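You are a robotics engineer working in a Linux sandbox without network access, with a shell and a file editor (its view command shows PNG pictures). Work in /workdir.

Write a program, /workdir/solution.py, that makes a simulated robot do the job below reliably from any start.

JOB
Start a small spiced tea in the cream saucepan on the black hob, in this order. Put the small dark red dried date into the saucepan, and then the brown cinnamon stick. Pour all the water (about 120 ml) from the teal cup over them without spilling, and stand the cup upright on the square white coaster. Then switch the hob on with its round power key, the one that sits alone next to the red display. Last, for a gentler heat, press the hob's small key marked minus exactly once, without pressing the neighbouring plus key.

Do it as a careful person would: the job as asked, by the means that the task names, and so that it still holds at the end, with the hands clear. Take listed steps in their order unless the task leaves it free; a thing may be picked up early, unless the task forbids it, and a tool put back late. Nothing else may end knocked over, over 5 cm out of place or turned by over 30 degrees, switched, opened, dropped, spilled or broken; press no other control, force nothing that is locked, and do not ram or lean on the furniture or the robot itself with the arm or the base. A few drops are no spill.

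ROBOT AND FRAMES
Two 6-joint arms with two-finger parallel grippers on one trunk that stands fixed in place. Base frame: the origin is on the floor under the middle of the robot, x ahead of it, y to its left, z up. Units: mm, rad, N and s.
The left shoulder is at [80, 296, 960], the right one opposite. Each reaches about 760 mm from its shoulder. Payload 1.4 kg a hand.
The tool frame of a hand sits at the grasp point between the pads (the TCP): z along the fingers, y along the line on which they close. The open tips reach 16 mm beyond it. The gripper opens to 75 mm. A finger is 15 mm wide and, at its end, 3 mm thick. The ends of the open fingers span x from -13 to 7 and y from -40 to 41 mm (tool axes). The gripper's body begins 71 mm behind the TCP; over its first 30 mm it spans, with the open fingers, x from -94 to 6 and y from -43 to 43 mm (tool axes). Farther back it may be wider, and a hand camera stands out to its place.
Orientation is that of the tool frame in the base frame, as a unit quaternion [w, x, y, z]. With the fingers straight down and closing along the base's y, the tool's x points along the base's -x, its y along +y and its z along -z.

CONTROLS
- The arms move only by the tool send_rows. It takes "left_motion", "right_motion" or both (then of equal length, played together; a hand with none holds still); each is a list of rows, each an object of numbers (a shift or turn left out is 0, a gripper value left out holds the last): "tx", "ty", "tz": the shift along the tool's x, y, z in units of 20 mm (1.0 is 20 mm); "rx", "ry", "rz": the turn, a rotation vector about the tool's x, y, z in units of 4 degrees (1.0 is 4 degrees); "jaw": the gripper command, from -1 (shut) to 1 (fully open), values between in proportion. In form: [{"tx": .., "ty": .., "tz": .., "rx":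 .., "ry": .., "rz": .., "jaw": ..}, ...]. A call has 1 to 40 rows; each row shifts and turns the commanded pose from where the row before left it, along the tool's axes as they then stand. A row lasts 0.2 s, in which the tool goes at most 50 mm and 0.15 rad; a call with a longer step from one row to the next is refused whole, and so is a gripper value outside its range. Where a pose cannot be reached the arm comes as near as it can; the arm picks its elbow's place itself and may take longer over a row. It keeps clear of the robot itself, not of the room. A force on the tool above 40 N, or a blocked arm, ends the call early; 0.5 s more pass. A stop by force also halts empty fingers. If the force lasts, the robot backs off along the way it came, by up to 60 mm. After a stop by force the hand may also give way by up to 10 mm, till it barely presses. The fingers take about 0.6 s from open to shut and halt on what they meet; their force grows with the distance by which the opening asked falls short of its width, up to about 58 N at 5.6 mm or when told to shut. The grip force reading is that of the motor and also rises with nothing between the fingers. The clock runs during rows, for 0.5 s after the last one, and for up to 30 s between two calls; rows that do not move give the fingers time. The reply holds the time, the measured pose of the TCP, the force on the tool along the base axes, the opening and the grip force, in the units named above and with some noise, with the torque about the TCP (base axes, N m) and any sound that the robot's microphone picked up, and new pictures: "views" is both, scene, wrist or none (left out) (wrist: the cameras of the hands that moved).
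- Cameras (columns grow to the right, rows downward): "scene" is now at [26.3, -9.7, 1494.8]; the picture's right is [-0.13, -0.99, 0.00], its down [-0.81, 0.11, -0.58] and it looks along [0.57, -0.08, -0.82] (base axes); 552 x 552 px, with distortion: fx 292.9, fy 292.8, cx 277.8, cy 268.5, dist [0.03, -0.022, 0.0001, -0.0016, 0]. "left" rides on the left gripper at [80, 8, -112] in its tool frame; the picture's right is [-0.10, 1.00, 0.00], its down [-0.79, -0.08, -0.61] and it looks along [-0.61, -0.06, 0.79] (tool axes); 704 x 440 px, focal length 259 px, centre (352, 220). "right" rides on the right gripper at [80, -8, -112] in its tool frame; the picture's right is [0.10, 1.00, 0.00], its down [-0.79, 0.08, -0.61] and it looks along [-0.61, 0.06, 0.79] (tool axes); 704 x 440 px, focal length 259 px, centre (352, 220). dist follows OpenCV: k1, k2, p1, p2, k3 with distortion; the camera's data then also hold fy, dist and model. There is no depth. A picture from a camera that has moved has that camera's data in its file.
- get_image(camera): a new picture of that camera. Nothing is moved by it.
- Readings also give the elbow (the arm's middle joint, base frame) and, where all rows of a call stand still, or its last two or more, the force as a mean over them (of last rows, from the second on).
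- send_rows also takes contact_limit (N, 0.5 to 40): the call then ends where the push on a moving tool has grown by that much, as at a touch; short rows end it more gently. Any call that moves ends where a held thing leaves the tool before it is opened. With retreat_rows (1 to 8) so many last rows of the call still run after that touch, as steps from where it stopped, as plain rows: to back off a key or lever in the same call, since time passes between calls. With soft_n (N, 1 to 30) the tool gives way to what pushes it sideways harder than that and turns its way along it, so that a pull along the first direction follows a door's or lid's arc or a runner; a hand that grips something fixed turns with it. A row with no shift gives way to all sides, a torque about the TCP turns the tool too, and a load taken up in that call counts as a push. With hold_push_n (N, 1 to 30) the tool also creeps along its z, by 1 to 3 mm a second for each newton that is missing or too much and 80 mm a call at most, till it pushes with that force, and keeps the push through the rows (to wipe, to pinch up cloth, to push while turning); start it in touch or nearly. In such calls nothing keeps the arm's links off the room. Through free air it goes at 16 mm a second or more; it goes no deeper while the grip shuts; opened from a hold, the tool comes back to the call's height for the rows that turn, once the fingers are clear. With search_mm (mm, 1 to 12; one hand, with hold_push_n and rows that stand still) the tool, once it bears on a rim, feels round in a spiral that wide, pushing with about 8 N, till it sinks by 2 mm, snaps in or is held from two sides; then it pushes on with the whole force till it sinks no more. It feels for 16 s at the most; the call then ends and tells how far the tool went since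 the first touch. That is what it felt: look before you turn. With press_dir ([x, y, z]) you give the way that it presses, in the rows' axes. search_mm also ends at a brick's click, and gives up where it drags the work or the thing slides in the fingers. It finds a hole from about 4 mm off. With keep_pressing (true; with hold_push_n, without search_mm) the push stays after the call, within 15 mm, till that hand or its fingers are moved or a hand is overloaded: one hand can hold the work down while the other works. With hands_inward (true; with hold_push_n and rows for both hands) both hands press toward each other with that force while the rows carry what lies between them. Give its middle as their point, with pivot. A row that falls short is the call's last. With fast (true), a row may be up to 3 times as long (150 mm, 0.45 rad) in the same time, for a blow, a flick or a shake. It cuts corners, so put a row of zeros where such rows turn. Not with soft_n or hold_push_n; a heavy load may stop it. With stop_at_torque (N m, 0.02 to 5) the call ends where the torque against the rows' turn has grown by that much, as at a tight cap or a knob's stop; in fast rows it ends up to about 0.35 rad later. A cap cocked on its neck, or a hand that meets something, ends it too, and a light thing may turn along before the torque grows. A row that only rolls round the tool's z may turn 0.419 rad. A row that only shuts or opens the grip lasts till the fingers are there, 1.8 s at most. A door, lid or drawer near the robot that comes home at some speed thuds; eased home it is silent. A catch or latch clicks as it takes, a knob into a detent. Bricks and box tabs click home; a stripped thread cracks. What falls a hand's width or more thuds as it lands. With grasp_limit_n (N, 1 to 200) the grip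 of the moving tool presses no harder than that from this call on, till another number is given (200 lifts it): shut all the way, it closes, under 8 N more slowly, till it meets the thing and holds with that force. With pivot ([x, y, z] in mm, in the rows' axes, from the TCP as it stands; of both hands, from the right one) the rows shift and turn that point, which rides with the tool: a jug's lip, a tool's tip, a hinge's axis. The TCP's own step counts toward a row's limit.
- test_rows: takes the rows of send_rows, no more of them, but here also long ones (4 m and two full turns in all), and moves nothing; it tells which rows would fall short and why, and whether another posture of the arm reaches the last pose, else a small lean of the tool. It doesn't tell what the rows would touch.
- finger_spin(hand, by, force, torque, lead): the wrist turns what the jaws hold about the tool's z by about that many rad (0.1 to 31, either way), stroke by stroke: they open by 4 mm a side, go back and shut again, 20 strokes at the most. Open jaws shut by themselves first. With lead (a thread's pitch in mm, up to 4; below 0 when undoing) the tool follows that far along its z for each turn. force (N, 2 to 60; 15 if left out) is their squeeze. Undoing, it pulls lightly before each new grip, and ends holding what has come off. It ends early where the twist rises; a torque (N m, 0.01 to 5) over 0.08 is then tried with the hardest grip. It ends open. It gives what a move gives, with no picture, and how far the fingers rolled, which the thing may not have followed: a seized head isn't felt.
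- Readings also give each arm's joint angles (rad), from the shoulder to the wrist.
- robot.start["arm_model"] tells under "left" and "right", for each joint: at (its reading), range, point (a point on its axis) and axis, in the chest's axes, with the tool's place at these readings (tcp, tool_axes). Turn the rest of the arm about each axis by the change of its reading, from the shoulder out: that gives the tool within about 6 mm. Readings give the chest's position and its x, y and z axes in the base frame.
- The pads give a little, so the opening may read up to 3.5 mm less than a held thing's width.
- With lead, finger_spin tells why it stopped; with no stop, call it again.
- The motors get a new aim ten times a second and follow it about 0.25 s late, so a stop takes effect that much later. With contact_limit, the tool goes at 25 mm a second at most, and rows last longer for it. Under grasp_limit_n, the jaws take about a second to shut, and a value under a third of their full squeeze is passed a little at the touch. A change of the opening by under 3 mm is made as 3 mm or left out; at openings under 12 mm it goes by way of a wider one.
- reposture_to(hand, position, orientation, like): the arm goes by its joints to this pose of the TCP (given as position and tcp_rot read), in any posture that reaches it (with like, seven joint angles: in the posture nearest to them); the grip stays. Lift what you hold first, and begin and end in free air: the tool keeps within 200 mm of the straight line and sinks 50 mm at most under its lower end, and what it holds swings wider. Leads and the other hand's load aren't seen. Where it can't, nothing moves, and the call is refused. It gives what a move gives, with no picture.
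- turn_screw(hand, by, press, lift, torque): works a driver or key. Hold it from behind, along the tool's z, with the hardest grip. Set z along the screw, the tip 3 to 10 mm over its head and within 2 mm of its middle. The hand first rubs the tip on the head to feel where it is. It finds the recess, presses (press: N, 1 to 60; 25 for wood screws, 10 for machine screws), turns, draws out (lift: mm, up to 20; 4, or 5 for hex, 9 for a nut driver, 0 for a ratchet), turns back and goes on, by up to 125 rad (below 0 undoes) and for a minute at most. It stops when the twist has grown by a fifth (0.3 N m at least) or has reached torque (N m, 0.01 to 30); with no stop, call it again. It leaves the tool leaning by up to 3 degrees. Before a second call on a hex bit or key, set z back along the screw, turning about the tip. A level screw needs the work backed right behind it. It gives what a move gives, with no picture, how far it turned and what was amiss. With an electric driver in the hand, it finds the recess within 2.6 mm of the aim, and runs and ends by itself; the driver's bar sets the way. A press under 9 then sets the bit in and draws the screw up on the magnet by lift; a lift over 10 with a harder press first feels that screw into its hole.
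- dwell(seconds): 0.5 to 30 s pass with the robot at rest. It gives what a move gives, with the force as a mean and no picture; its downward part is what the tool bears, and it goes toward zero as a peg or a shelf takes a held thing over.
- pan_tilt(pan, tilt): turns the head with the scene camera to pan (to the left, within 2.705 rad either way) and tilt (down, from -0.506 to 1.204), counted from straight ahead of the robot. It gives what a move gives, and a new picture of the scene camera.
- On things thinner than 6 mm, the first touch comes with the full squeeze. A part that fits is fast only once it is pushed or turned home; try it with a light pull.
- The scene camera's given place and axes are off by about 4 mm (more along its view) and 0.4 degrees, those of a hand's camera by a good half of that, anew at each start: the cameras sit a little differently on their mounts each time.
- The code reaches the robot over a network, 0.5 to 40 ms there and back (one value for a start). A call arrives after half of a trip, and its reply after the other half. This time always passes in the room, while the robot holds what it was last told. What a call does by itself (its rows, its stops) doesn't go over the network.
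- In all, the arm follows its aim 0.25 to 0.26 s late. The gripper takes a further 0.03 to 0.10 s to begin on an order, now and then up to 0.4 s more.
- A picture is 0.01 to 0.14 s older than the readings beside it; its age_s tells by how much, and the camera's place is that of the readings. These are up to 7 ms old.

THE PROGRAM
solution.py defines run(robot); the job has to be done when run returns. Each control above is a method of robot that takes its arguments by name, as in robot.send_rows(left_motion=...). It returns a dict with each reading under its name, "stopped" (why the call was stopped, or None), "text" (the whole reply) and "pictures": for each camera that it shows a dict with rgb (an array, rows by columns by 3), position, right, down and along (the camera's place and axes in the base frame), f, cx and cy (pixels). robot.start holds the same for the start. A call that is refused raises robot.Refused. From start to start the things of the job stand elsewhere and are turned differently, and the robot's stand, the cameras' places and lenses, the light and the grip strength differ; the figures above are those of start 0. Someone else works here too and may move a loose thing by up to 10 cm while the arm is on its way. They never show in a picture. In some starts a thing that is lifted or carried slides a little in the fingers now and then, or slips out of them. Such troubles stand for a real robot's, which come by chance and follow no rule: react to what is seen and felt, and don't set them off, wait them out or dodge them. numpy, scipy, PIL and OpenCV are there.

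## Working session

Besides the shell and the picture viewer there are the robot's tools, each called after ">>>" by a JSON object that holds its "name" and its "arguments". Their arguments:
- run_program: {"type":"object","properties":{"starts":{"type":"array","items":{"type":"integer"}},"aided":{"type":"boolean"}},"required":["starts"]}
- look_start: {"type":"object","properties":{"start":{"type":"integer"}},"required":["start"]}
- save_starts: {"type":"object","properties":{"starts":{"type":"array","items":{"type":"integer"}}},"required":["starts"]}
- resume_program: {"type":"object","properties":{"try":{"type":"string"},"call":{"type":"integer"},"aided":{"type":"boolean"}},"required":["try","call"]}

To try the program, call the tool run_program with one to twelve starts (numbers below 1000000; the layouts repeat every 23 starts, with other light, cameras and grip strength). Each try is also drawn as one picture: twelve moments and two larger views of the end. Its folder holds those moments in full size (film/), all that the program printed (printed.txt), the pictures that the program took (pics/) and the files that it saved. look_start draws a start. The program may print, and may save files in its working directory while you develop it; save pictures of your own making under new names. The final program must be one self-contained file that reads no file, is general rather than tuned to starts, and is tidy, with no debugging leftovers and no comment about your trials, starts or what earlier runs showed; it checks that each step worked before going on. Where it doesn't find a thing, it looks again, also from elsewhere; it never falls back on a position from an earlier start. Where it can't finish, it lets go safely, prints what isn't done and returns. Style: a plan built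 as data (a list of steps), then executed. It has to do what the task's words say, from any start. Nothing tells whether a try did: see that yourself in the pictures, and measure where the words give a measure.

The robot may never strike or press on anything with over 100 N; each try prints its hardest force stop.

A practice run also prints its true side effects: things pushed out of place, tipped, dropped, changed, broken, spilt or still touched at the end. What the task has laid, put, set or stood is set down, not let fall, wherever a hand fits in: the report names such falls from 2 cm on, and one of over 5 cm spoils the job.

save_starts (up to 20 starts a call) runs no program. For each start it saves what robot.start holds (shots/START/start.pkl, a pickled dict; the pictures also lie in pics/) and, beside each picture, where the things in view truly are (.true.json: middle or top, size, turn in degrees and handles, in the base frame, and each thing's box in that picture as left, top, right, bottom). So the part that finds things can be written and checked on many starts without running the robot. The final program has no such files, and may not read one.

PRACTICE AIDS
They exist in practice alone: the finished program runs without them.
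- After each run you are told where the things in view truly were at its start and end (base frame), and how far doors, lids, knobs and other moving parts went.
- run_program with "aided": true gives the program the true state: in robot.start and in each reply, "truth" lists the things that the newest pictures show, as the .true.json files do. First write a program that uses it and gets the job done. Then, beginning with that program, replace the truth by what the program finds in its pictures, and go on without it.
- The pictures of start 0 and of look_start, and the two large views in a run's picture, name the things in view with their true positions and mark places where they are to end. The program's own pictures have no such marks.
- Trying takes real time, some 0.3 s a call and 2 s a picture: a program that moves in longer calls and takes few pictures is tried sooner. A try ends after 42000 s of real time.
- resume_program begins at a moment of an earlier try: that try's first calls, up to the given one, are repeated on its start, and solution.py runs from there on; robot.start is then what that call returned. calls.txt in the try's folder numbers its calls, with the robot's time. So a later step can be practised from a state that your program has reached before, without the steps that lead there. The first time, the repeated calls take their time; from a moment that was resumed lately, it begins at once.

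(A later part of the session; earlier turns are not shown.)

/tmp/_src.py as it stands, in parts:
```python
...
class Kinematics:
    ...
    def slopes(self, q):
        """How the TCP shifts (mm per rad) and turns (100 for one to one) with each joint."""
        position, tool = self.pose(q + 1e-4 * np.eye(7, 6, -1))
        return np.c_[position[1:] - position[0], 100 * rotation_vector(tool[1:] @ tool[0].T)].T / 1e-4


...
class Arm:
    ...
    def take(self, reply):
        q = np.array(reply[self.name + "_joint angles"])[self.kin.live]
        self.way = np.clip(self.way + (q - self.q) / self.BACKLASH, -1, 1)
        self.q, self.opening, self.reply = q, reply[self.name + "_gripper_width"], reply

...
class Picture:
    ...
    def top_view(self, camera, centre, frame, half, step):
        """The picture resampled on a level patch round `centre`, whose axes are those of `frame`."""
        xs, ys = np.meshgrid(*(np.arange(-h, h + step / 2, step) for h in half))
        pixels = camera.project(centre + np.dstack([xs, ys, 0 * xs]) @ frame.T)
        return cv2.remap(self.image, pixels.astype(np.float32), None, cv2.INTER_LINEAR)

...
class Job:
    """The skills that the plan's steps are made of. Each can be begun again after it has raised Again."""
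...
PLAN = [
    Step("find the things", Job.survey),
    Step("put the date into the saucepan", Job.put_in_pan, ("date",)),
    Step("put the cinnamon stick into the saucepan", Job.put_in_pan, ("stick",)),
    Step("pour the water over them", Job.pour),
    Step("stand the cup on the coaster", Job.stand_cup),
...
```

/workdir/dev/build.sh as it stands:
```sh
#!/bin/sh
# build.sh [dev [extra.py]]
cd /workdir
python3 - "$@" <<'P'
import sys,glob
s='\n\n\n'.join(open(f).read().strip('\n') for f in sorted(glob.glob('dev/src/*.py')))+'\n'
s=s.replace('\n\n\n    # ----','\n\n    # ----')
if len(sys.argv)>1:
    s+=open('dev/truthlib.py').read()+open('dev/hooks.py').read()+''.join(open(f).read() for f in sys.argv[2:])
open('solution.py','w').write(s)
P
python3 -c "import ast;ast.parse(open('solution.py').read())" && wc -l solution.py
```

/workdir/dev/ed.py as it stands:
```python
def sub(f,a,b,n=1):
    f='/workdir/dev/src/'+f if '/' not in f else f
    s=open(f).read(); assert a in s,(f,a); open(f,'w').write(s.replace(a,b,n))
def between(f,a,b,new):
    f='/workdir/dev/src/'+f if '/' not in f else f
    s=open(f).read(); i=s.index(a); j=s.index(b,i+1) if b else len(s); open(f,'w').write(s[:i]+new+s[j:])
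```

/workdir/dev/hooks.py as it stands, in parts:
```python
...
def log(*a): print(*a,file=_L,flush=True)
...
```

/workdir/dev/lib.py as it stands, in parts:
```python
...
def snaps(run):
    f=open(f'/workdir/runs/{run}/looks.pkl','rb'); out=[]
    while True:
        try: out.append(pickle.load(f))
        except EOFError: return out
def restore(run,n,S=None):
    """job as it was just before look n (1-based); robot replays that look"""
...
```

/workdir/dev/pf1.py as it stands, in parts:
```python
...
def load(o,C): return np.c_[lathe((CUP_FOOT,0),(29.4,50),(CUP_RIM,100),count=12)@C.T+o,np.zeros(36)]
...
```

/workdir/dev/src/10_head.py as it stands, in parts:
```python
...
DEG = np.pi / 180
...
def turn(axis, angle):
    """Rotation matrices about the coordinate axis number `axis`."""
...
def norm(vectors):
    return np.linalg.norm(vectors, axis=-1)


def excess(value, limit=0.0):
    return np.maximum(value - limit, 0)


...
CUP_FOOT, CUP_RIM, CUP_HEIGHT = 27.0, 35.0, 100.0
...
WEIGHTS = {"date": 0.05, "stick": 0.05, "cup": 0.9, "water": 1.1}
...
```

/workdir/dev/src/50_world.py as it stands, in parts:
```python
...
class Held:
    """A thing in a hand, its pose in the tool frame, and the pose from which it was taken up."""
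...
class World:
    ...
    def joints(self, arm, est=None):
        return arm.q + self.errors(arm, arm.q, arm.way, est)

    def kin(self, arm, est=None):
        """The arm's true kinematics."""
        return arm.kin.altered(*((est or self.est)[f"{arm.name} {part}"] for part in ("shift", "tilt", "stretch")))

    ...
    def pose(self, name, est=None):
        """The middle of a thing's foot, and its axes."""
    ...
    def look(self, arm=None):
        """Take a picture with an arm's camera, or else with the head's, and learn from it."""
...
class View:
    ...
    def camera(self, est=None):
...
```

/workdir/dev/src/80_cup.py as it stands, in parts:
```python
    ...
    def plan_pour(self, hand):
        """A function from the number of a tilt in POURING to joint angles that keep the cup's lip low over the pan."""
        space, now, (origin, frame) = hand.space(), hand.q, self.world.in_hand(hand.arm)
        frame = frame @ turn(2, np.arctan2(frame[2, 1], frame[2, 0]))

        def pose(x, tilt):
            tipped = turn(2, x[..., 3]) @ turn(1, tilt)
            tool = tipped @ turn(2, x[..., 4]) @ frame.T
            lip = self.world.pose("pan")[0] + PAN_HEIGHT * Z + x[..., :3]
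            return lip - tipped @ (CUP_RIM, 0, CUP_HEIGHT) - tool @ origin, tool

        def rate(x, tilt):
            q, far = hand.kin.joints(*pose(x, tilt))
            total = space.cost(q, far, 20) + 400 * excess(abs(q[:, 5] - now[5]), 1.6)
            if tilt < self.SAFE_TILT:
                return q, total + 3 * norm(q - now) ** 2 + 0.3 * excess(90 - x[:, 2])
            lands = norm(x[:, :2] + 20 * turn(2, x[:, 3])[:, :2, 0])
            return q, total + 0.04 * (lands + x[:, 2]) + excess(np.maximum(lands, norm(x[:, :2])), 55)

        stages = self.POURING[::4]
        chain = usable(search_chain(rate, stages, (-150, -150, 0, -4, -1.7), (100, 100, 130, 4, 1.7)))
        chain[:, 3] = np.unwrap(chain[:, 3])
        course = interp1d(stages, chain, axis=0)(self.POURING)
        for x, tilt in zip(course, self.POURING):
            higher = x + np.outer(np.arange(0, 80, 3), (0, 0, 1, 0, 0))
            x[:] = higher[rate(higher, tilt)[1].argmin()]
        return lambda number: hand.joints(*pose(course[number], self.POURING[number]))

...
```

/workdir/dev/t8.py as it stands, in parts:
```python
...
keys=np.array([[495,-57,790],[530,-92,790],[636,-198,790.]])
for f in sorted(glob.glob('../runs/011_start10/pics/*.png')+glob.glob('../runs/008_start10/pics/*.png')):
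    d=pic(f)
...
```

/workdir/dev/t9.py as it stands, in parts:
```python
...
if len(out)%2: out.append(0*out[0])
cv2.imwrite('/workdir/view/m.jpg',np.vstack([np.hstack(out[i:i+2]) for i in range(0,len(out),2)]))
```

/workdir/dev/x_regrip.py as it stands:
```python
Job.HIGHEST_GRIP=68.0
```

>>> {"name": "run_program", "arguments": {"starts": [50], "aided": true}}

```text
start 50: the program ran to its end; ended at 246 s after 117 calls; force stops 0; side effects: none; picture: runs/021_start50/film.png
truly, at the start (base frame, mm): dried jujube middle [429.0, 13.0, 749.0], turned 143.0 degrees; saucepan middle [761.0, -32.0, 832.0], turned -25.0 degrees; cinnamon quill middle [361.0, 28.0, 746.0], turned -180.0 degrees; tooth mug middle [537.0, 170.0, 790.0], turned -104.0 degrees; blank coaster middle [327.0, 167.0, 742.0], turned -7.0 degrees; hob power key middle [672.0, -233.0, 788.0], slid to -0.0 (shut 0.0, open 2.0); hob minus key middle [530.0, -92.0, 788.0], slid to -0.0 (shut 0.0, open 2.0); hob plus key middle [566.0, -127.0, 788.0], slid to -0.0 (shut 0.0, open 2.0); electric kettle middle [413.0, 324.0, 848.0], turned -120.0 degrees; kettle switch middle [375.0, 258.0, 778.0], turned to 0.0 degrees (shut 0.0, open 14.0); water jug middle [671.0, 263.0, 860.0], turned -45.0 degrees; kettle base middle [428.0, 350.0, 751.0], turned -120.0 degrees; chopstick middle [449.0, 159.0, 607.0], turned 45.0 degrees; chopstick middle [435.0, 173.0, 607.0], turned 45.0 degrees; chopstick middle [463.0, 145.0, 607.0], turned 45.0 degrees; chopstick middle [421.0, 187.0, 607.0], turned 45.0 degrees
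truly, at the end (base frame, mm): saucepan middle [761.0, -32.0, 832.0], turned -25.0 degrees; tooth mug middle [327.0, 171.0, 794.0], turned -89.0 degrees; blank coaster middle [327.0, 167.0, 742.0], turned -7.0 degrees; hob power key middle [672.0, -233.0, 788.0], slid to -0.0 (shut 0.0, open 2.0); hob minus key middle [530.0, -92.0, 788.0], slid to -0.0 (shut 0.0, open 2.0); hob plus key middle [566.0, -127.0, 788.0], slid to -0.0 (shut 0.0, open 2.0); kettle lid middle [426.0, 345.0, 944.0], turned to -0.0 degrees (shut 0.0, open 82.0); electric kettle middle [413.0, 324.0, 848.0], turned -120.0 degrees
truly, parts that move: hob power key slides from 0 (shut) to 2 (open) mm: -0 at the start, -0 to -0 on the way, -0 at the end; hob minus key slides from 0 (shut) to 2 (open) mm: -0 at the start, -0 to -0 on the way, -0 at the end; hob plus key slides from 0 (shut) to 2 (open) mm: -0 at the start, -0 to -0 on the way, -0 at the end; kettle switch turns from 0 (shut) to 14 (open) degrees: 0 at the start, 0 to 0 on the way, 0 at the end; kettle lid turns from 0 (shut) to 82 (open) degrees: -0 at the start, -0 to -0 on the way, -0 at the end; kitchen desk cutlery tray slides from 0 (shut) to 257 (open) mm: -0 at the start, -0 to -0 on the way, -0 at the end; air fryer temperature dial turns from 0 (shut) to 270 (open) degrees: 0 at the start, 0 to 0 on the way, 0 at the end; air fryer timer dial turns from 0 (shut) to 270 (open) degrees: 0 at the start, 0 to 0 on the way, 0 at the end
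The tea is started.
cpu 38 s, looks 37
```

```bash
cd /workdir; grep -n "grasp\|withdraw\|cup true" runs/021_start50/log.txt | cut -c1-200; echo; grep -n "grasp\|withdraw<take\|withdraw<pick" runs/020_start50/log.txt | cut -c1-200
```

```text
1:    1.8 l go<withdraw<unfold_blind 6  [ 486  198 1030] w75.0 g0 F [-3  0 -3] 
5:    8.0 r go<withdraw<unfold_blind 6  [ 400 -304 1035] w75.0 g0 F [2 0 1] 
19:   28.7 l grip<pick<put_in_pan 2 {'grasp_limit_n': 200} [ 550   29 1094] w43.9 g0 F [-1  2 -3] 
31:   42.2 l grip<grasp<pick 2 {'grasp_limit_n': 14.0} [426   6 759] w19.1 g14 F [-3  3  4] 
48:   62.0 l grip<release<put_in_pan 2 {'grasp_limit_n': 200} [688 -10 821] w35.0 g0 F [-7  3  1] 
55:   70.3 l grip<pick<put_in_pan 2 {'grasp_limit_n': 200} [628 -11 962] w35.0 g0 F [ 5 -3  0] 
68:   83.0 l grip<grasp<pick 2 {'grasp_limit_n': 14.0} [354  31 759] w11.5 g9 F [0 0 4] 
85:  102.6 l grip<release<put_in_pan 2 {'grasp_limit_n': 200} [708  26 823] w26.5 g0 F [2 0 2] 
92:  108.6 l grip<take_cup<pour 2 {'grasp_limit_n': 200} [647  26 977] w75.0 g0 F [-1  2 -2] 
106:  122.3 l grip<grasp<take_cup 2 {'grasp_limit_n': 200.0} [534 177 793] w63.0 g54 F [0 0 1] 
107:  123.8 l go<withdraw<take_cup 5  [532 179 843] w63.0 g54 F [ 1 -2 -3] 
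109:      cup true [533.0, 173.0, 838.0] tilt 0 est [531. 173. 838.] tilt 0
115:      cup true [638.0, 46.0, 926.0] tilt 28 est [637.  48. 926.] tilt 28
123:      cup true [640.0, 49.0, 928.0] tilt 28 est [638.  49. 927.] tilt 29
125:      cup true [640.0, 50.0, 928.0] tilt 28 est [638.  49. 927.] tilt 29
131:      cup true [330.0, 171.0, 853.0] tilt 1 est [325. 170. 852.] tilt 1
133:      cup true [330.0, 171.0, 853.0] tilt 1 est [324. 170. 852.] tilt 1
139:  179.7 l grip<release<set_down 2 {'grasp_limit_n': 200} [319 169 793] w75.0 g0 F [-2  3  4] 
140:  182.0 l go<withdraw<release 9  [288 113 861] w75.0 g0 F [ 1  0 -2] 
155:  204.7 r grip<press<carry_out 2 {'grasp_limit_n': 200} [ 575 -246 1094] w0.0 g41 F [3 1 1] 
177:  223.2 r grip<press<carry_out 2 {'grasp_limit_n': 200} [ 661 -230  890] w0.0 g42 F [-1  0 -2] 

19:   28.5 l grip<pick<put_in_pan 2 {'grasp_limit_n': 200} [ 493   11 1096] w43.9 g0 F [ 4 -4  2] 
33:   44.1 l grip<grasp<pick 2 {'grasp_limit_n': 14.0} [424   5 759] w19.1 g12 F [ 2 -1  3] 
52:   66.6 l grip<release<put_in_pan 2 {'grasp_limit_n': 200} [689   2 817] w35.0 g0 F [ 0 -2  2] 
59:   74.2 l grip<pick<put_in_pan 2 {'grasp_limit_n': 200} [652  -6 978] w35.0 g0 F [ 4 -3  0] 
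72:   87.0 l grip<grasp<pick 2 {'grasp_limit_n': 14.0} [356  30 760] w11.3 g14 F [0 2 4] 
89:  107.2 l grip<release<put_in_pan 2 {'grasp_limit_n': 200} [676 -34 829] w26.0 g0 F [0 0 1] 
97:  118.4 l grip<take_cup<pour 2 {'grasp_limit_n': 200} [674 -27 997] w74.8 g0 F [ 7 -5  0] 
112:  133.4 l grip<grasp<take_cup 2 {'grasp_limit_n': 200.0} [532 176 791] w62.8 g54 F [-3  2  2] 
113:  134.9 l go<withdraw<take_cup 5  [531 177 837] w64.9 g54 F [ 0 -1 -5] 
162:  222.2 l grip<release<stand_cup 2 {'grasp_limit_n': 200} [315 163 782] w75.0 g0 F [-1 -1  1] 
180:  252.0 r grip<press<carry_out 2 {'grasp_limit_n': 200} [ 576 -264 1091] w0.0 g41 F [3 1 0] 
201:  269.4 r grip<press<carry_out 2 {'grasp_limit_n': 200} [ 662 -234  893] w0.0 g41 F [ 3  1 -1] 
```

```bash
cd /workdir; grep -n "13[3-6]\.[0-9]" runs/020_start50/calls.txt | cut -c1-160; head -3 runs/020_start50/calls.txt | cut -c1-200; cat > dev/mkresume.py <<'P'
"""mkresume.py RUN LOOK STEP -> dev/x_resume.py: continue with the beliefs held just before that look"""
from lib import *
import base64,zlib
run,n,step=sys.argv[1],int(sys.argv[2]),int(sys.argv[3]); S=snaps(run); s=dict(S[n-1]); s.pop('reply')
st=pickle.load(open(f'/workdir/runs/{run}/start.pkl','rb'))
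for p in st['pictures'].values(): p['rgb']=p['rgb']*0
blob=base64.b64encode(zlib.compress(pickle.dumps((st,s)))).decode()
open('/workdir/dev/x_resume.py','w').write(f'''
import base64 as _b,zlib as _z
_ST,_SN=_pk.loads(_z.decompress(_b.b64decode("{blob}")))
class _Rob:
    def __init__(s,r): s.r=r; s.start=_ST
    def __getattr__(s,k): return getattr(s.r,k)
_J0=Job.__init__
def _J(job,robot):
    _J0(job,_Rob(robot)); w=job.world; s=_SN
    w.est.mean,w.est.cov,w.est.blocks=s['est']; w.heights=dict(s['heights'])
    for h,d in zip(job.hands,s['arms']):
        a=h.arm; a.take(robot.start); a.way,a.seen_at=d['way'],d['seen_at']; a.goal=a.aim=a.q
        h.resting=norm(w.joints(a)-h.REST)<0.15; h.calibrated=not h.resting
        if d['held']:
            v=list(d['held'].values()); a.held=Held(*v); a.weight=WEIGHTS[v[0]]+1.1*(v[0]=='cup')
            if not isinstance(v[3],tuple): p,R=w.kin(a).pose(v[3]); a.held.taken_from=(p+R@v[1],R@v[2])
    w.look(next((a for a in w.arms if a.name==s['arm']),None))
Job.__init__=_J
del PLAN[:{step}]
''')
P
cd dev; python3 mkresume.py 020_start50 20 3; cd ..; dev/build.sh dev dev/x_resume.py dev/x_regrip.py
```

```text
66:66 133.4 s send_rows
67:67 134.9 s send_rows
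68:68 135.6 s send_rows
1 2.0 s send_rows
2 6.5 s send_rows
3 8.3 s send_rows
1903 solution.py
```

>>> {"name": "resume_program", "arguments": {"try": "runs/020_start50", "call": 67, "aided": true}}

```text
start 50: the program ran to its end; ended at 213 s after 72 calls; force stops 0; side effects: tooth mug is still touched; picture: runs/022_start50/film.png
truly, at the start (base frame, mm): dried jujube middle [429.0, 13.0, 749.0], turned 143.0 degrees; saucepan middle [761.0, -32.0, 832.0], turned -25.0 degrees; cinnamon quill middle [361.0, 28.0, 746.0], turned -180.0 degrees; tooth mug middle [537.0, 170.0, 790.0], turned -104.0 degrees; blank coaster middle [327.0, 167.0, 742.0], turned -7.0 degrees; hob power key middle [672.0, -233.0, 788.0], slid to -0.0 (shut 0.0, open 2.0); hob minus key middle [530.0, -92.0, 788.0], slid to -0.0 (shut 0.0, open 2.0); hob plus key middle [566.0, -127.0, 788.0], slid to -0.0 (shut 0.0, open 2.0); electric kettle middle [413.0, 324.0, 848.0], turned -120.0 degrees; kettle switch middle [375.0, 258.0, 778.0], turned to 0.0 degrees (shut 0.0, open 14.0); water jug middle [671.0, 263.0, 860.0], turned -45.0 degrees; kettle base middle [428.0, 350.0, 751.0], turned -120.0 degrees; chopstick middle [449.0, 159.0, 607.0], turned 45.0 degrees; chopstick middle [435.0, 173.0, 607.0], turned 45.0 degrees; chopstick middle [463.0, 145.0, 607.0], turned 45.0 degrees; chopstick middle [421.0, 187.0, 607.0], turned 45.0 degrees
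truly, at the end (base frame, mm): dried jujube middle [712.0, -7.0, 801.0], turned 62.0 degrees; saucepan middle [761.0, -32.0, 832.0], turned -25.0 degrees; cinnamon quill middle [692.0, -42.0, 798.0], turned -77.0 degrees; tooth mug middle [541.0, 167.0, 823.0], turned -100.0 degrees; blank coaster middle [327.0, 167.0, 742.0], turned -7.0 degrees; hob power key middle [672.0, -233.0, 788.0], slid to -0.0 (shut 0.0, open 2.0); hob minus key middle [530.0, -92.0, 788.0], slid to -0.0 (shut 0.0, open 2.0); hob plus key middle [566.0, -127.0, 788.0], slid to -0.0 (shut 0.0, open 2.0); water jug middle [671.0, 263.0, 860.0], turned -45.0 degrees; kettle switch middle [375.0, 258.0, 778.0], turned to 0.0 degrees (shut 0.0, open 14.0); electric kettle middle [413.0, 324.0, 848.0], turned -120.0 degrees; kettle lid middle [426.0, 345.0, 944.0], turned to -0.0 degrees (shut 0.0, open 82.0); kettle base middle [428.0, 350.0, 751.0], turned -120.0 degrees; kitchen desk cutlery tray middle [502.0, 85.0, 609.0], slid to -0.0 (shut 0.0, open 257.0); kettle base cord middle [575.0, 444.0, 760.0]; induction hob middle [700.0, -64.0, 764.0], turned -45.0 degrees
truly, parts that move: hob power key slides from 0 (shut) to 2 (open) mm: -0 at the start, -0 to -0 on the way, -0 at the end; hob minus key slides from 0 (shut) to 2 (open) mm: -0 at the start, -0 to -0 on the way, -0 at the end; hob plus key slides from 0 (shut) to 2 (open) mm: -0 at the start, -0 to -0 on the way, -0 at the end; kettle switch turns from 0 (shut) to 14 (open) degrees: 0 at the start, 0 to 0 on the way, 0 at the end; kitchen desk cutlery tray slides from 0 (shut) to 257 (open) mm: -0 at the start, -0 to -0 on the way, -0 at the end; kettle lid turns from 0 (shut) to 82 (open) degrees: -0 at the start, -0 to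 -0 on the way, -0 at the end
Trying again to pour the water over them: the left arm is hindered.
Trying again to pour the water over them: the left arm is hindered.
Trying again to pour the water over them: the left arm is hindered.
Trying again to pour the water over them: the left arm is hindered.
Trying again to pour the water over them: the left arm is hindered.
Trying again to pour the water over them: the left arm is hindered.
Stopping, as it went amiss too often. Not done: pour the water over them; stand the cup on the coaster; switch the hob on; press minus once; take the hands away.
Trying again to let go safely: the left arm is hindered.
Trying again to let go safely: the left arm is hindered.
Trying again to let go safely: the left arm is hindered.
Trying again to let go safely: the left arm is hindered.
Trying again to let go safely: the left arm is hindered.
Trying again to let go safely: the left arm is hindered.
cpu 4 s, looks 13
```

```bash
cd /workdir; head -30 runs/022_start50/log.txt | cut -c1-200
```

```text
      cup true [532.0, 172.0, 814.0] tilt 1 est [530. 174. 814.] tilt 1
LOOK01 l _J<run<run z-1.3 dat? -2,1/3 sti? 1,0/0 coa -4,1/-0 pan? -3,1 hob? -2,1/0 shift [-0.4 -0.1 -0. ]  cup slip [-1 -1 -1  0  2  0]
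  137.1 l go<travel<put_back 3  [539 176 874] w64.6 g55 F [ 0  0 -4] 
      at [540 171 874] off [ 5.4 -0.8 17.7] 2.2deg gap 57/62 q [ 0.55  0.82  1.39  0.81  2.28 -1.72]
  138.4 l go<creep<set_down 4  [541 174 844] w64.6 g54 F [1 0 0] 
  139.3 l go<creep<set_down 2  [541 174 844] w64.6 g54 F [-1  0  0] 
  140.3 l go<creep<set_down 2  [540 174 844] w64.6 g54 F [-1  0 -1] 
      cup true [542.0, 168.0, 823.0] tilt 1 est [541. 170. 823.] tilt 2
LOOK02 s take_stock<carry_out<run z-1.4 dat -2,2/3 sti 1,0/0 coa -4,1/-0 pan -3,1 hob -1,1/0   cup slip [-1 -1 -1  0  2  0]
  142.5 l go<back_off<travel 4  [545 174 892] w64.6 g54 F [ 0  0 -4] 
      at [546 169 891] off [ 5.6 -2.  17.1] 1.7deg gap 54/78 q [ 0.54  0.8   1.37  0.82  2.28 -1.72]
  143.7 l go<travel<put_back 3  [539 174 877] w64.6 g54 F [-1  0  0] 
      at [540 170 878] off [ 5.8 -1.3 21.5] 2.3deg gap 57/66 q [ 0.54  0.82  1.39  0.82  2.27 -1.71]
  145.0 l go<creep<set_down 4  [541 172 844] w64.6 g54 F [-4  4 -1] 
  145.9 l go<creep<set_down 2  [541 172 844] w64.6 g54 F [-1  1  0] 
  146.8 l go<creep<set_down 2  [541 172 844] w64.6 g54 F [-1  2 -1] 
      cup true [543.0, 168.0, 823.0] tilt 2 est [542. 169. 823.] tilt 2
LOOK03 s take_stock<carry_out<run z-1.4 dat -1,2/3 sti 0,0/-0 coa -4,1/-0 pan -3,1 hob -1,1/0   cup slip [-1 -1 -1  0  2  0]
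  149.1 l go<back_off<travel 4  [543 173 896] w64.6 g54 F [ 2 -2 -4] 
      at [544 169 895] off [ 3.9 -1.5 17.4] 2.1deg gap 55/82 q [ 0.54  0.78  1.38  0.82  2.28 -1.72]
  150.2 l go<travel<put_back 3  [539 173 874] w64.6 g54 F [-4  4  0] 
      at [540 170 875] off [ 5.2 -1.4 18.1] 2.5deg gap 58/62 q [ 0.55  0.82  1.4   0.81  2.27 -1.71]
  151.6 l go<creep<set_down 4  [540 171 845] w64.6 g54 F [1 1 0] 
  152.5 l go<creep<set_down 2  [540 171 845] w64.6 g54 F [0 0 0] 
  153.4 l go<creep<set_down 2  [540 171 845] w64.6 g53 F [0 1 0] 
      cup true [543.0, 168.0, 823.0] tilt 1 est [541. 169. 823.] tilt 2
LOOK04 s take_stock<carry_out<run z-1.4 dat -1,2/3 sti -0,0/-0 coa -4,1/-0 pan -3,1 hob -1,1/0   cup slip [-1 -1 -1  0  2  0]
  155.7 l go<back_off<travel 4  [544 171 892] w64.6 g54 F [ 0  0 -3] 
      at [544 168 891] off [ 4.3 -2.2 16.7] 1.8deg gap 56/78 q [ 0.55  0.79  1.38  0.81  2.28 -1.71]
  156.8 l go<travel<put_back 3  [538 173 875] w64.6 g54 F [ 0 -1  0] 
```

```bash
cd /workdir; python3 - <<'P'
import sys; sys.path.insert(0,'/workdir/dev')
from ed import *
sub('/workdir/dev/mkresume.py',"""    w.look(next(""","""        lv=a.kin.slopes(a.q)[2]; a.pull=a.way; a.aim=a.q+(a.FRICTION+a.LEVER_FRICTION*abs(lv))*a.pull+a.weight*a.SOFTNESS*lv
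    w.look(next(""")
P
cd dev; python3 mkresume.py 020_start50 20 3; cd ..; dev/build.sh dev dev/x_resume.py dev/x_regrip.py
```

```text
1904 solution.py
```

>>> {"name": "resume_program", "arguments": {"try": "runs/020_start50", "call": 67, "aided": true}}

```text
start 50: the program ran to its end; ended at 294 s after 76 calls; force stops 0; side effects: none; picture: runs/023_start50/film.png
truly, at the start (base frame, mm): dried jujube middle [429.0, 13.0, 749.0], turned 143.0 degrees; saucepan middle [761.0, -32.0, 832.0], turned -25.0 degrees; cinnamon quill middle [361.0, 28.0, 746.0], turned -180.0 degrees; tooth mug middle [537.0, 170.0, 790.0], turned -104.0 degrees; blank coaster middle [327.0, 167.0, 742.0], turned -7.0 degrees; hob power key middle [672.0, -233.0, 788.0], slid to -0.0 (shut 0.0, open 2.0); hob minus key middle [530.0, -92.0, 788.0], slid to -0.0 (shut 0.0, open 2.0); hob plus key middle [566.0, -127.0, 788.0], slid to -0.0 (shut 0.0, open 2.0); electric kettle middle [413.0, 324.0, 848.0], turned -120.0 degrees; kettle switch middle [375.0, 258.0, 778.0], turned to 0.0 degrees (shut 0.0, open 14.0); water jug middle [671.0, 263.0, 860.0], turned -45.0 degrees; kettle base middle [428.0, 350.0, 751.0], turned -120.0 degrees; chopstick middle [449.0, 159.0, 607.0], turned 45.0 degrees; chopstick middle [435.0, 173.0, 607.0], turned 45.0 degrees; chopstick middle [463.0, 145.0, 607.0], turned 45.0 degrees; chopstick middle [421.0, 187.0, 607.0], turned 45.0 degrees
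truly, at the end (base frame, mm): saucepan middle [761.0, -32.0, 832.0], turned -25.0 degrees; tooth mug middle [329.0, 168.0, 794.0], turned -89.0 degrees; blank coaster middle [327.0, 167.0, 742.0], turned -8.0 degrees; hob power key middle [672.0, -233.0, 788.0], slid to -0.0 (shut 0.0, open 2.0); hob minus key middle [530.0, -92.0, 788.0], slid to -0.0 (shut 0.0, open 2.0); hob plus key middle [566.0, -127.0, 788.0], slid to -0.0 (shut 0.0, open 2.0); kettle lid middle [426.0, 345.0, 944.0], turned to -0.0 degrees (shut 0.0, open 82.0); electric kettle middle [413.0, 324.0, 848.0], turned -120.0 degrees
truly, parts that move: hob power key slides from 0 (shut) to 2 (open) mm: -0 at the start, -0 to -0 on the way, -0 at the end; hob minus key slides from 0 (shut) to 2 (open) mm: -0 at the start, -0 to -0 on the way, -0 at the end; hob plus key slides from 0 (shut) to 2 (open) mm: -0 at the start, -0 to -0 on the way, -0 at the end; kettle switch turns from 0 (shut) to 14 (open) degrees: 0 at the start, 0 to 0 on the way, 0 at the end; kettle lid turns from 0 (shut) to 82 (open) degrees: -0 at the start, -0 to -0 on the way, -0 at the end; kitchen desk cutlery tray slides from 0 (shut) to 257 (open) mm: -0 at the start, -0 to -0 on the way, -0 at the end; air fryer temperature dial turns from 0 (shut) to 270 (open) degrees: 0 at the start, 0 to 0 on the way, 0 at the end; air fryer timer dial turns from 0 (shut) to 270 (open) degrees: 0 at the start, 0 to 0 on the way, 0 at the end
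Trying again to pour the water over them: the cup has slid too far in the fingers.
The tea is started.
cpu 18 s, looks 25
```

```bash
cd /workdir; head -22 runs/023_start50/log.txt | cut -c1-180; cat > dev/last.py <<'P'
"""last.py RUNS: montage of the last wrist picture (display) and the empty cup and the pan, from the program's pictures"""
import sys,glob,cv2,numpy as np,os
rows=[]
for r in sys.argv[1:]:
    fs=sorted(f for f in glob.glob(r+'/pics/*.png') if 'scene' not in f)
    ims=[cv2.imread(f)[0:300,150:550] for f in (fs[-5],fs[-1])]
    im=cv2.resize(np.hstack(ims),None,fx=0.6,fy=0.6,interpolation=cv2.INTER_AREA)
    cv2.putText(im,os.path.basename(r),(2,14),0,0.5,(0,255,255),1); rows.append(im)
while len(rows)%3: rows.append(rows[0]*0)
cv2.imwrite('/workdir/view/m.jpg',np.vstack([np.hstack(rows[i:i+3]) for i in range(0,len(rows),3)]))
P
ls runs/020_start62/pics | tail -4; python3 dev/last.py runs/020_* runs/021_* runs/023_* runs/019_start{15,18,19,20}
```

```text
      cup true [532.0, 172.0, 814.0] tilt 1 est [530. 174. 814.] tilt 1
LOOK01 l _J<run<run z-1.3 dat? -2,1/3 sti? 1,0/0 coa -4,1/-0 pan? -3,1 hob? -2,1/0 shift [-0.4 -0.1 -0. ]  cup slip [-1 -1 -1  0  2  0]
  137.1 l go<travel<put_back 3  [535 176 859] w64.6 g55 F [ 0  0 -4] 
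      at [535 171 860] off [ 1.1 -0.1  3.4] 0.7deg gap 60/48 q [ 0.55  0.85  1.4   0.81  2.27 -1.71]
  138.4 l go<creep<set_down 4  [535 175 828] w64.6 g54 F [0 0 0] 
  139.3 l go<creep<set_down 2  [535 175 826] w64.6 g54 F [-1  0 -1] 
      at [535 171 827] off [ 0.9 -0.7  1.9] 0.8deg gap 63/16 q [ 0.55  0.9   1.44  0.71  2.26 -1.71]
  140.7 l go<creep<set_down 4  [536 175 811] w64.6 g54 F [ 0 -1  3] 
      at [536 171 812] off [ 1.6 -0.7  4.2] 1.3deg gap 63/-0 q [ 0.55  0.93  1.45  0.65  2.27 -1.71]
  141.8 l grip<release<set_down 2 {'grasp_limit_n': 200} [534 176 806] w74.8 g0 F [-2  1  2] 
  144.1 l go<withdraw<release 9  [492 127 873] w74.8 g0 F [ 1  0 -2] 
      at [494 124 874] off [-2.7  1.  -4.5] 0.3deg gap 35/113 q [ 0.69  0.83  1.38  0.97  2.27 -1.53]
LOOK02 s take_stock<carry_out<run z-1.6 dat? -2,2/3 sti? 1,0/-0 cup? 4,3 coa -4,1/-0 pan -3,1 hob -2,1/0  
    search look_at<calibrate<use cost 43.3 [0.58 0.63 0.81 1.27 1.64 0.6 ] 0.4s
  150.4 l go<travel<look_at 22  [ 459   20 1039] w74.8 g0 F [-1  0 -3] 
      at [ 456   22 1036] off [-1.5 -1.   1.6] 0.6deg gap 200/274 q [0.58 0.63 0.8  1.28 1.64 0.6 ]
LOOK03 l look<look_at<calibrate z-1.4 dat -2,2/4 sti 0,0/-1 cup -4,0 coa? -4,1/-0 pan -3,1 hob -2,1/0 shift [-1.6  0.3 -2. ] 
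    search look_at<calibrate<use cost 50.1 [ 0.8   0.69  0.78  0.85  2.3  -0.59] 0.4s
  155.2 l go<travel<look_at 14  [ 526    2 1104] w74.8 g0 F [-3  4 -2] 
      at [ 522    1 1101] off [-0.2 -1.   0.6] 0.5deg gap 211/321 q [ 0.8   0.68  0.79  0.83  2.31 -0.6 ]
LOOK04 l look<look_at<calibrate z-1.3 dat -2,2/5 sti -0,0/-1 cup? -4,0 coa? -4,1/-0 pan -4,1 hob -2,1/0 shift [0.5 0.2 1.1] 
  157.1 l grip<take_cup<pour 2 {'grasp_limit_n': 200} [ 526    2 1104] w74.8 g0 F [-3  4 -3] 
147_right.json
147_right.png
152_right.json
152_right.png
```

View /workdir/view/m.jpg

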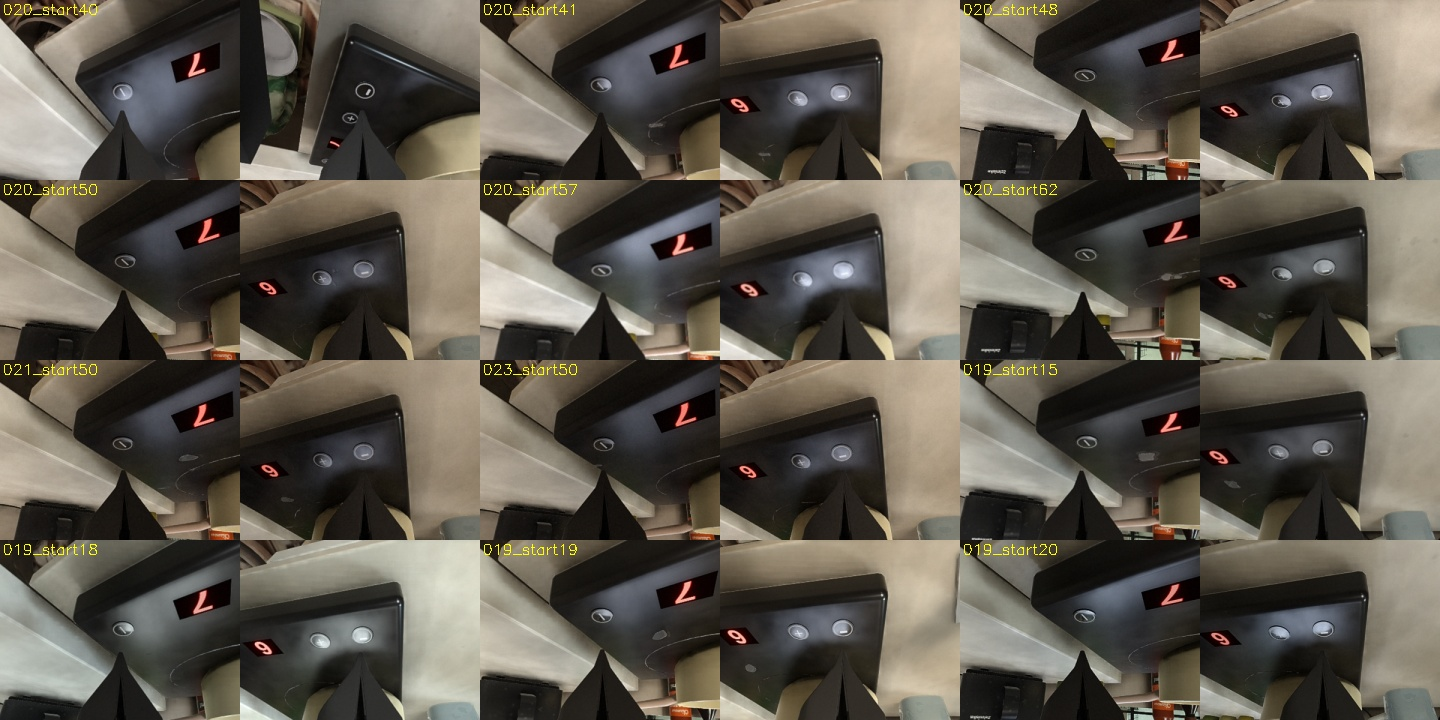

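```bash
cd /workdir; cat > dev/hobview.py <<'P'
"""hobview.py RUNS: top view of the hob from the looks after the pour (first right-hand calibration look)"""
from lib import *
ims=[]
for run in sys.argv[1:]:
    run=os.path.basename(run); S=snaps(run); L=[l for l in open(f'/workdir/runs/{run}/log.txt') if l.startswith('LOOK')]
    ns=[i+1 for i,l in enumerate(L) if 'calibrate' in l and i>15] or [i+1 for i,l in enumerate(L) if '<press' in l]
    n=ns[-1] if 'calibrate' in L[ns[-1]-1] else ns[0]
    job=restore(run,n,S); w=job.world; v=w.look(job.arm); o,F=w.pose('hob')
    t=v.picture.top_view(v.camera(),o+48*Z,F,(190,200),1.1)[::-1]
    im=np.ascontiguousarray((np.clip(t*[170,160,142]/255,0,1)**0.7*255).astype(np.uint8)[...,::-1]); cv2.putText(im,run,(2,14),0,0.5,(0,255,255),1); ims.append(im)
while len(ims)%4: ims.append(ims[0]*0)
cv2.imwrite('/workdir/view/m.jpg',np.vstack([np.hstack(ims[i:i+4]) for i in range(0,len(ims),4)]))
P
cd dev; python3 hobview.py ../runs/020_* ../runs/021_* ../runs/023_* ../runs/019_start{15,18,19,20}
```

```text
Traceback (most recent call last):
  File "/workdir/dev/hobview.py", line 8, in <module>
    job=restore(run,n,S); w=job.world; v=w.look(job.arm); o,F=w.pose('hob')
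  File "/workdir/dev/lib.py", line 26, in restore
    s=(S or snaps(run))[n-1]; rob=Replay(pickle.load(open(f'/workdir/runs/{run}/start.pkl','rb'))); job=Job(rob); w=job.world
                                                                                                        ~~~^^^^^
  File "/tmp/_src.py", line 1366, in __init__
    self.robot, self.world = robot, World(robot)
                                    ~~~~~^^^^^^^
  File "/tmp/_src.py", line 790, in __init__
    self.arms = [Arm(robot, name) for name in ("left", "right")]
                 ~~~^^^^^^^^^^^^^
  File "/tmp/_src.py", line 245, in __init__
    (position, tool), lens = self.kin.pose(self.q), Picture(robot.start["pictures"][name]).stated
                                                            ~~~~~~~~~~~~~~~~~~~~~~~^^^^^^
KeyError: 'left'
```

View /workdir/view/m.jpg

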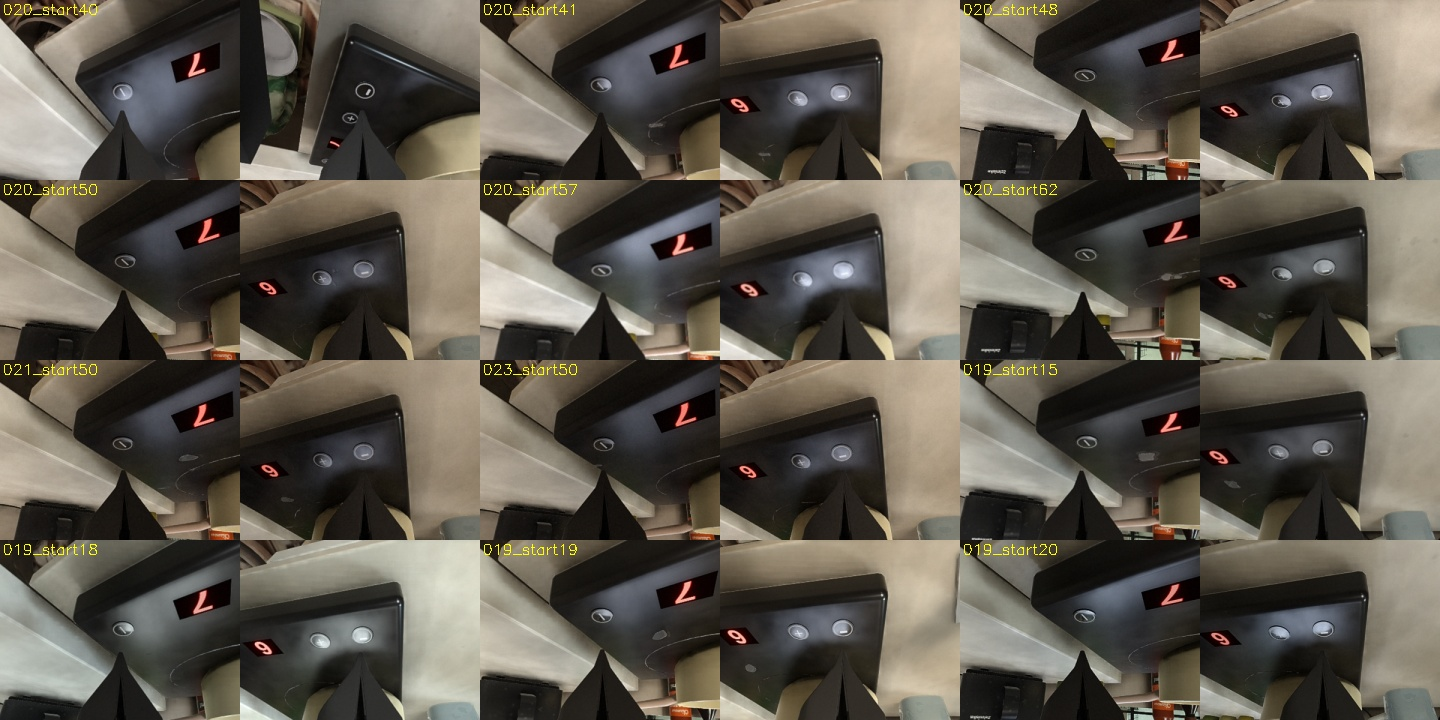

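```bash
cd /workdir/dev; python3 hobview.py ../runs/020_* ../runs/021_* ../runs/019_start{15,18,19,20,21}
```

```text
(no output)
```

View /workdir/view/m.jpg

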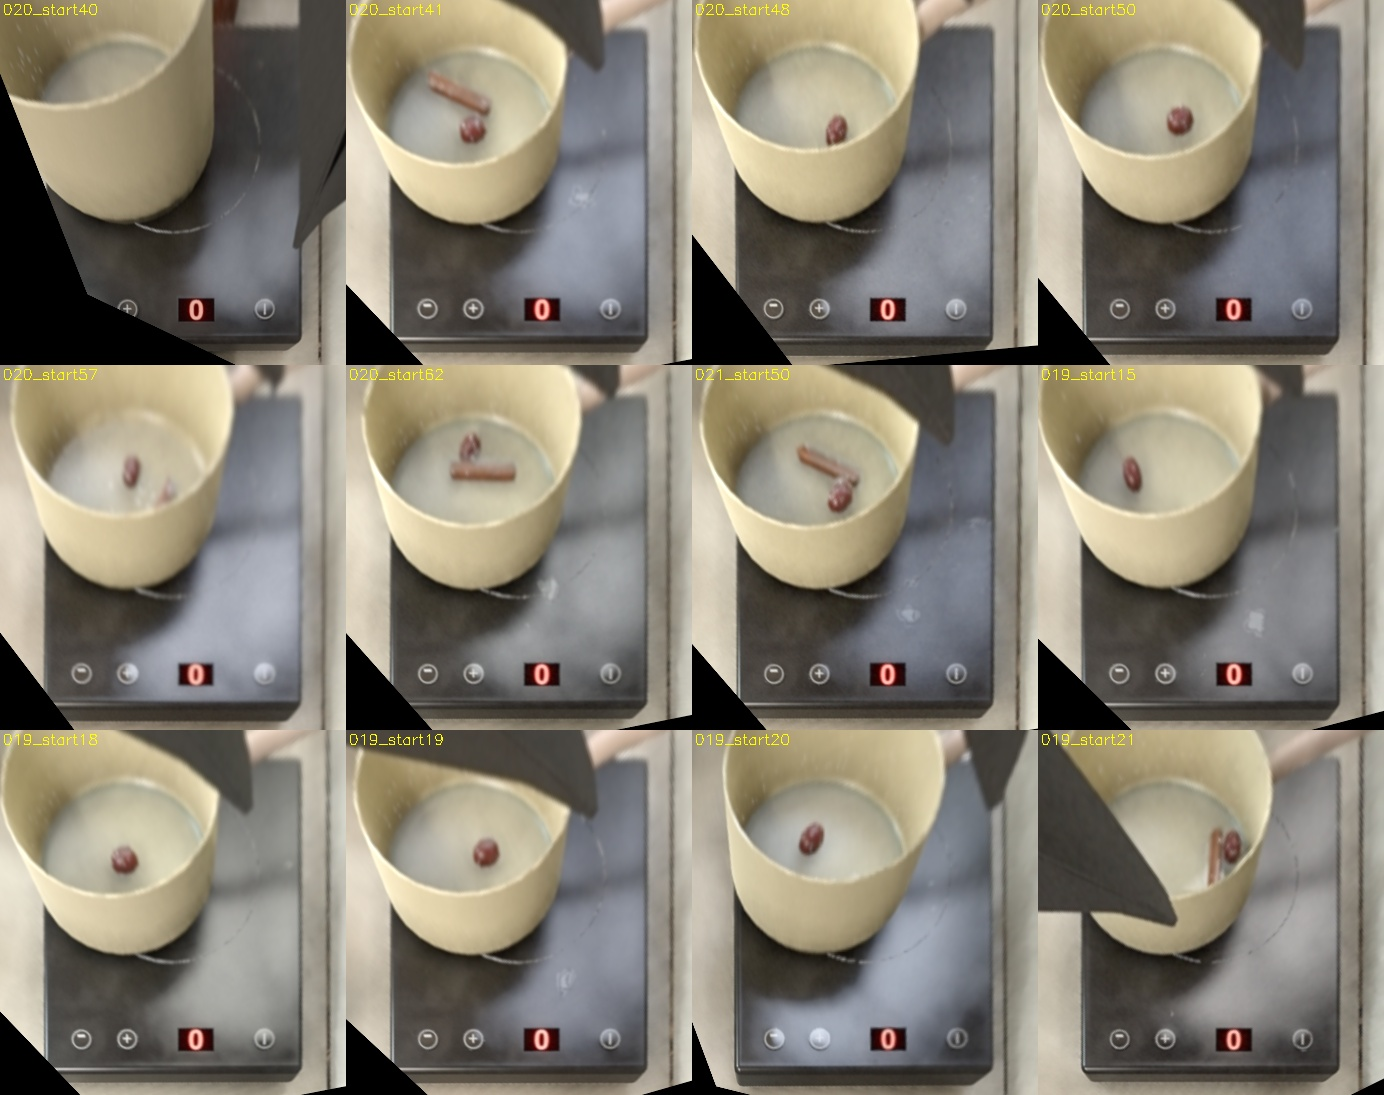

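```bash
cd /workdir; cat > /tmp/e.py <<'P'
import sys; sys.path.insert(0,'/workdir/dev')
from ed import *
sub('80_cup.py','''            lands = norm(x[:, :2] + 20 * turn(2, x[:, 3])[:, :2, 0])
            return q, total + 0.04 * (lands + x[:, 2]) + excess(np.maximum(lands, norm(x[:, :2])), 55)
''','''            lip, ahead = x[:, :2], turn(2, x[:, 3])[:, :2, 0]
            lands, drips = norm(lip + 20 * ahead), norm(lip - CUP_HEIGHT * np.sin(tilt) * ahead)
            return q, (total + 0.04 * (lands + x[:, 2]) + excess(np.maximum(lands, norm(lip)), 55)
                       + 0.3 * excess(drips, 68) * (tilt < 95 * DEG))
''')
sub('80_cup.py','''        """A function from the number of a tilt in POURING to joint angles that keep the cup's lip low over the pan."""''','''        """A function from the number of a tilt in POURING to joint angles.

        They keep the cup's lip low over the pan, and its foot, from which water may drip, over the pan as well.
        """''')
P
python3 /tmp/e.py; cd dev; cat t24.py
```

```text
from t18 import *
last={}; c0=lib.search_chain
def c1(*a): r=c0(*a); last['r']=r; return r
lib.search_chain=c1
def check(tag,job,hand,n):
    out=[]
    for k in range(n):
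        f=job.plan_pour(hand); Q=np.array([f(i) for i in range(21)]); D=np.concatenate([np.linspace(a,b,5) for a,b in zip(Q,Q[1:])])
        out.append('cost %.0f gap %.0f step %.0f'%(last['r'][1],hand.space().gaps(D)[0].min(),norm(np.diff(hand.kin.pose(Q)[0],axis=0)).max()))
    print(tag,' | '.join(out))
for a in sys.argv[1:]:
    if ':' in a: r,n=a.split(':'); job=restore(r,int(n)); check(a,job,job.hands[0],4)
    else: check(a,*holding(int(a)),2)
```

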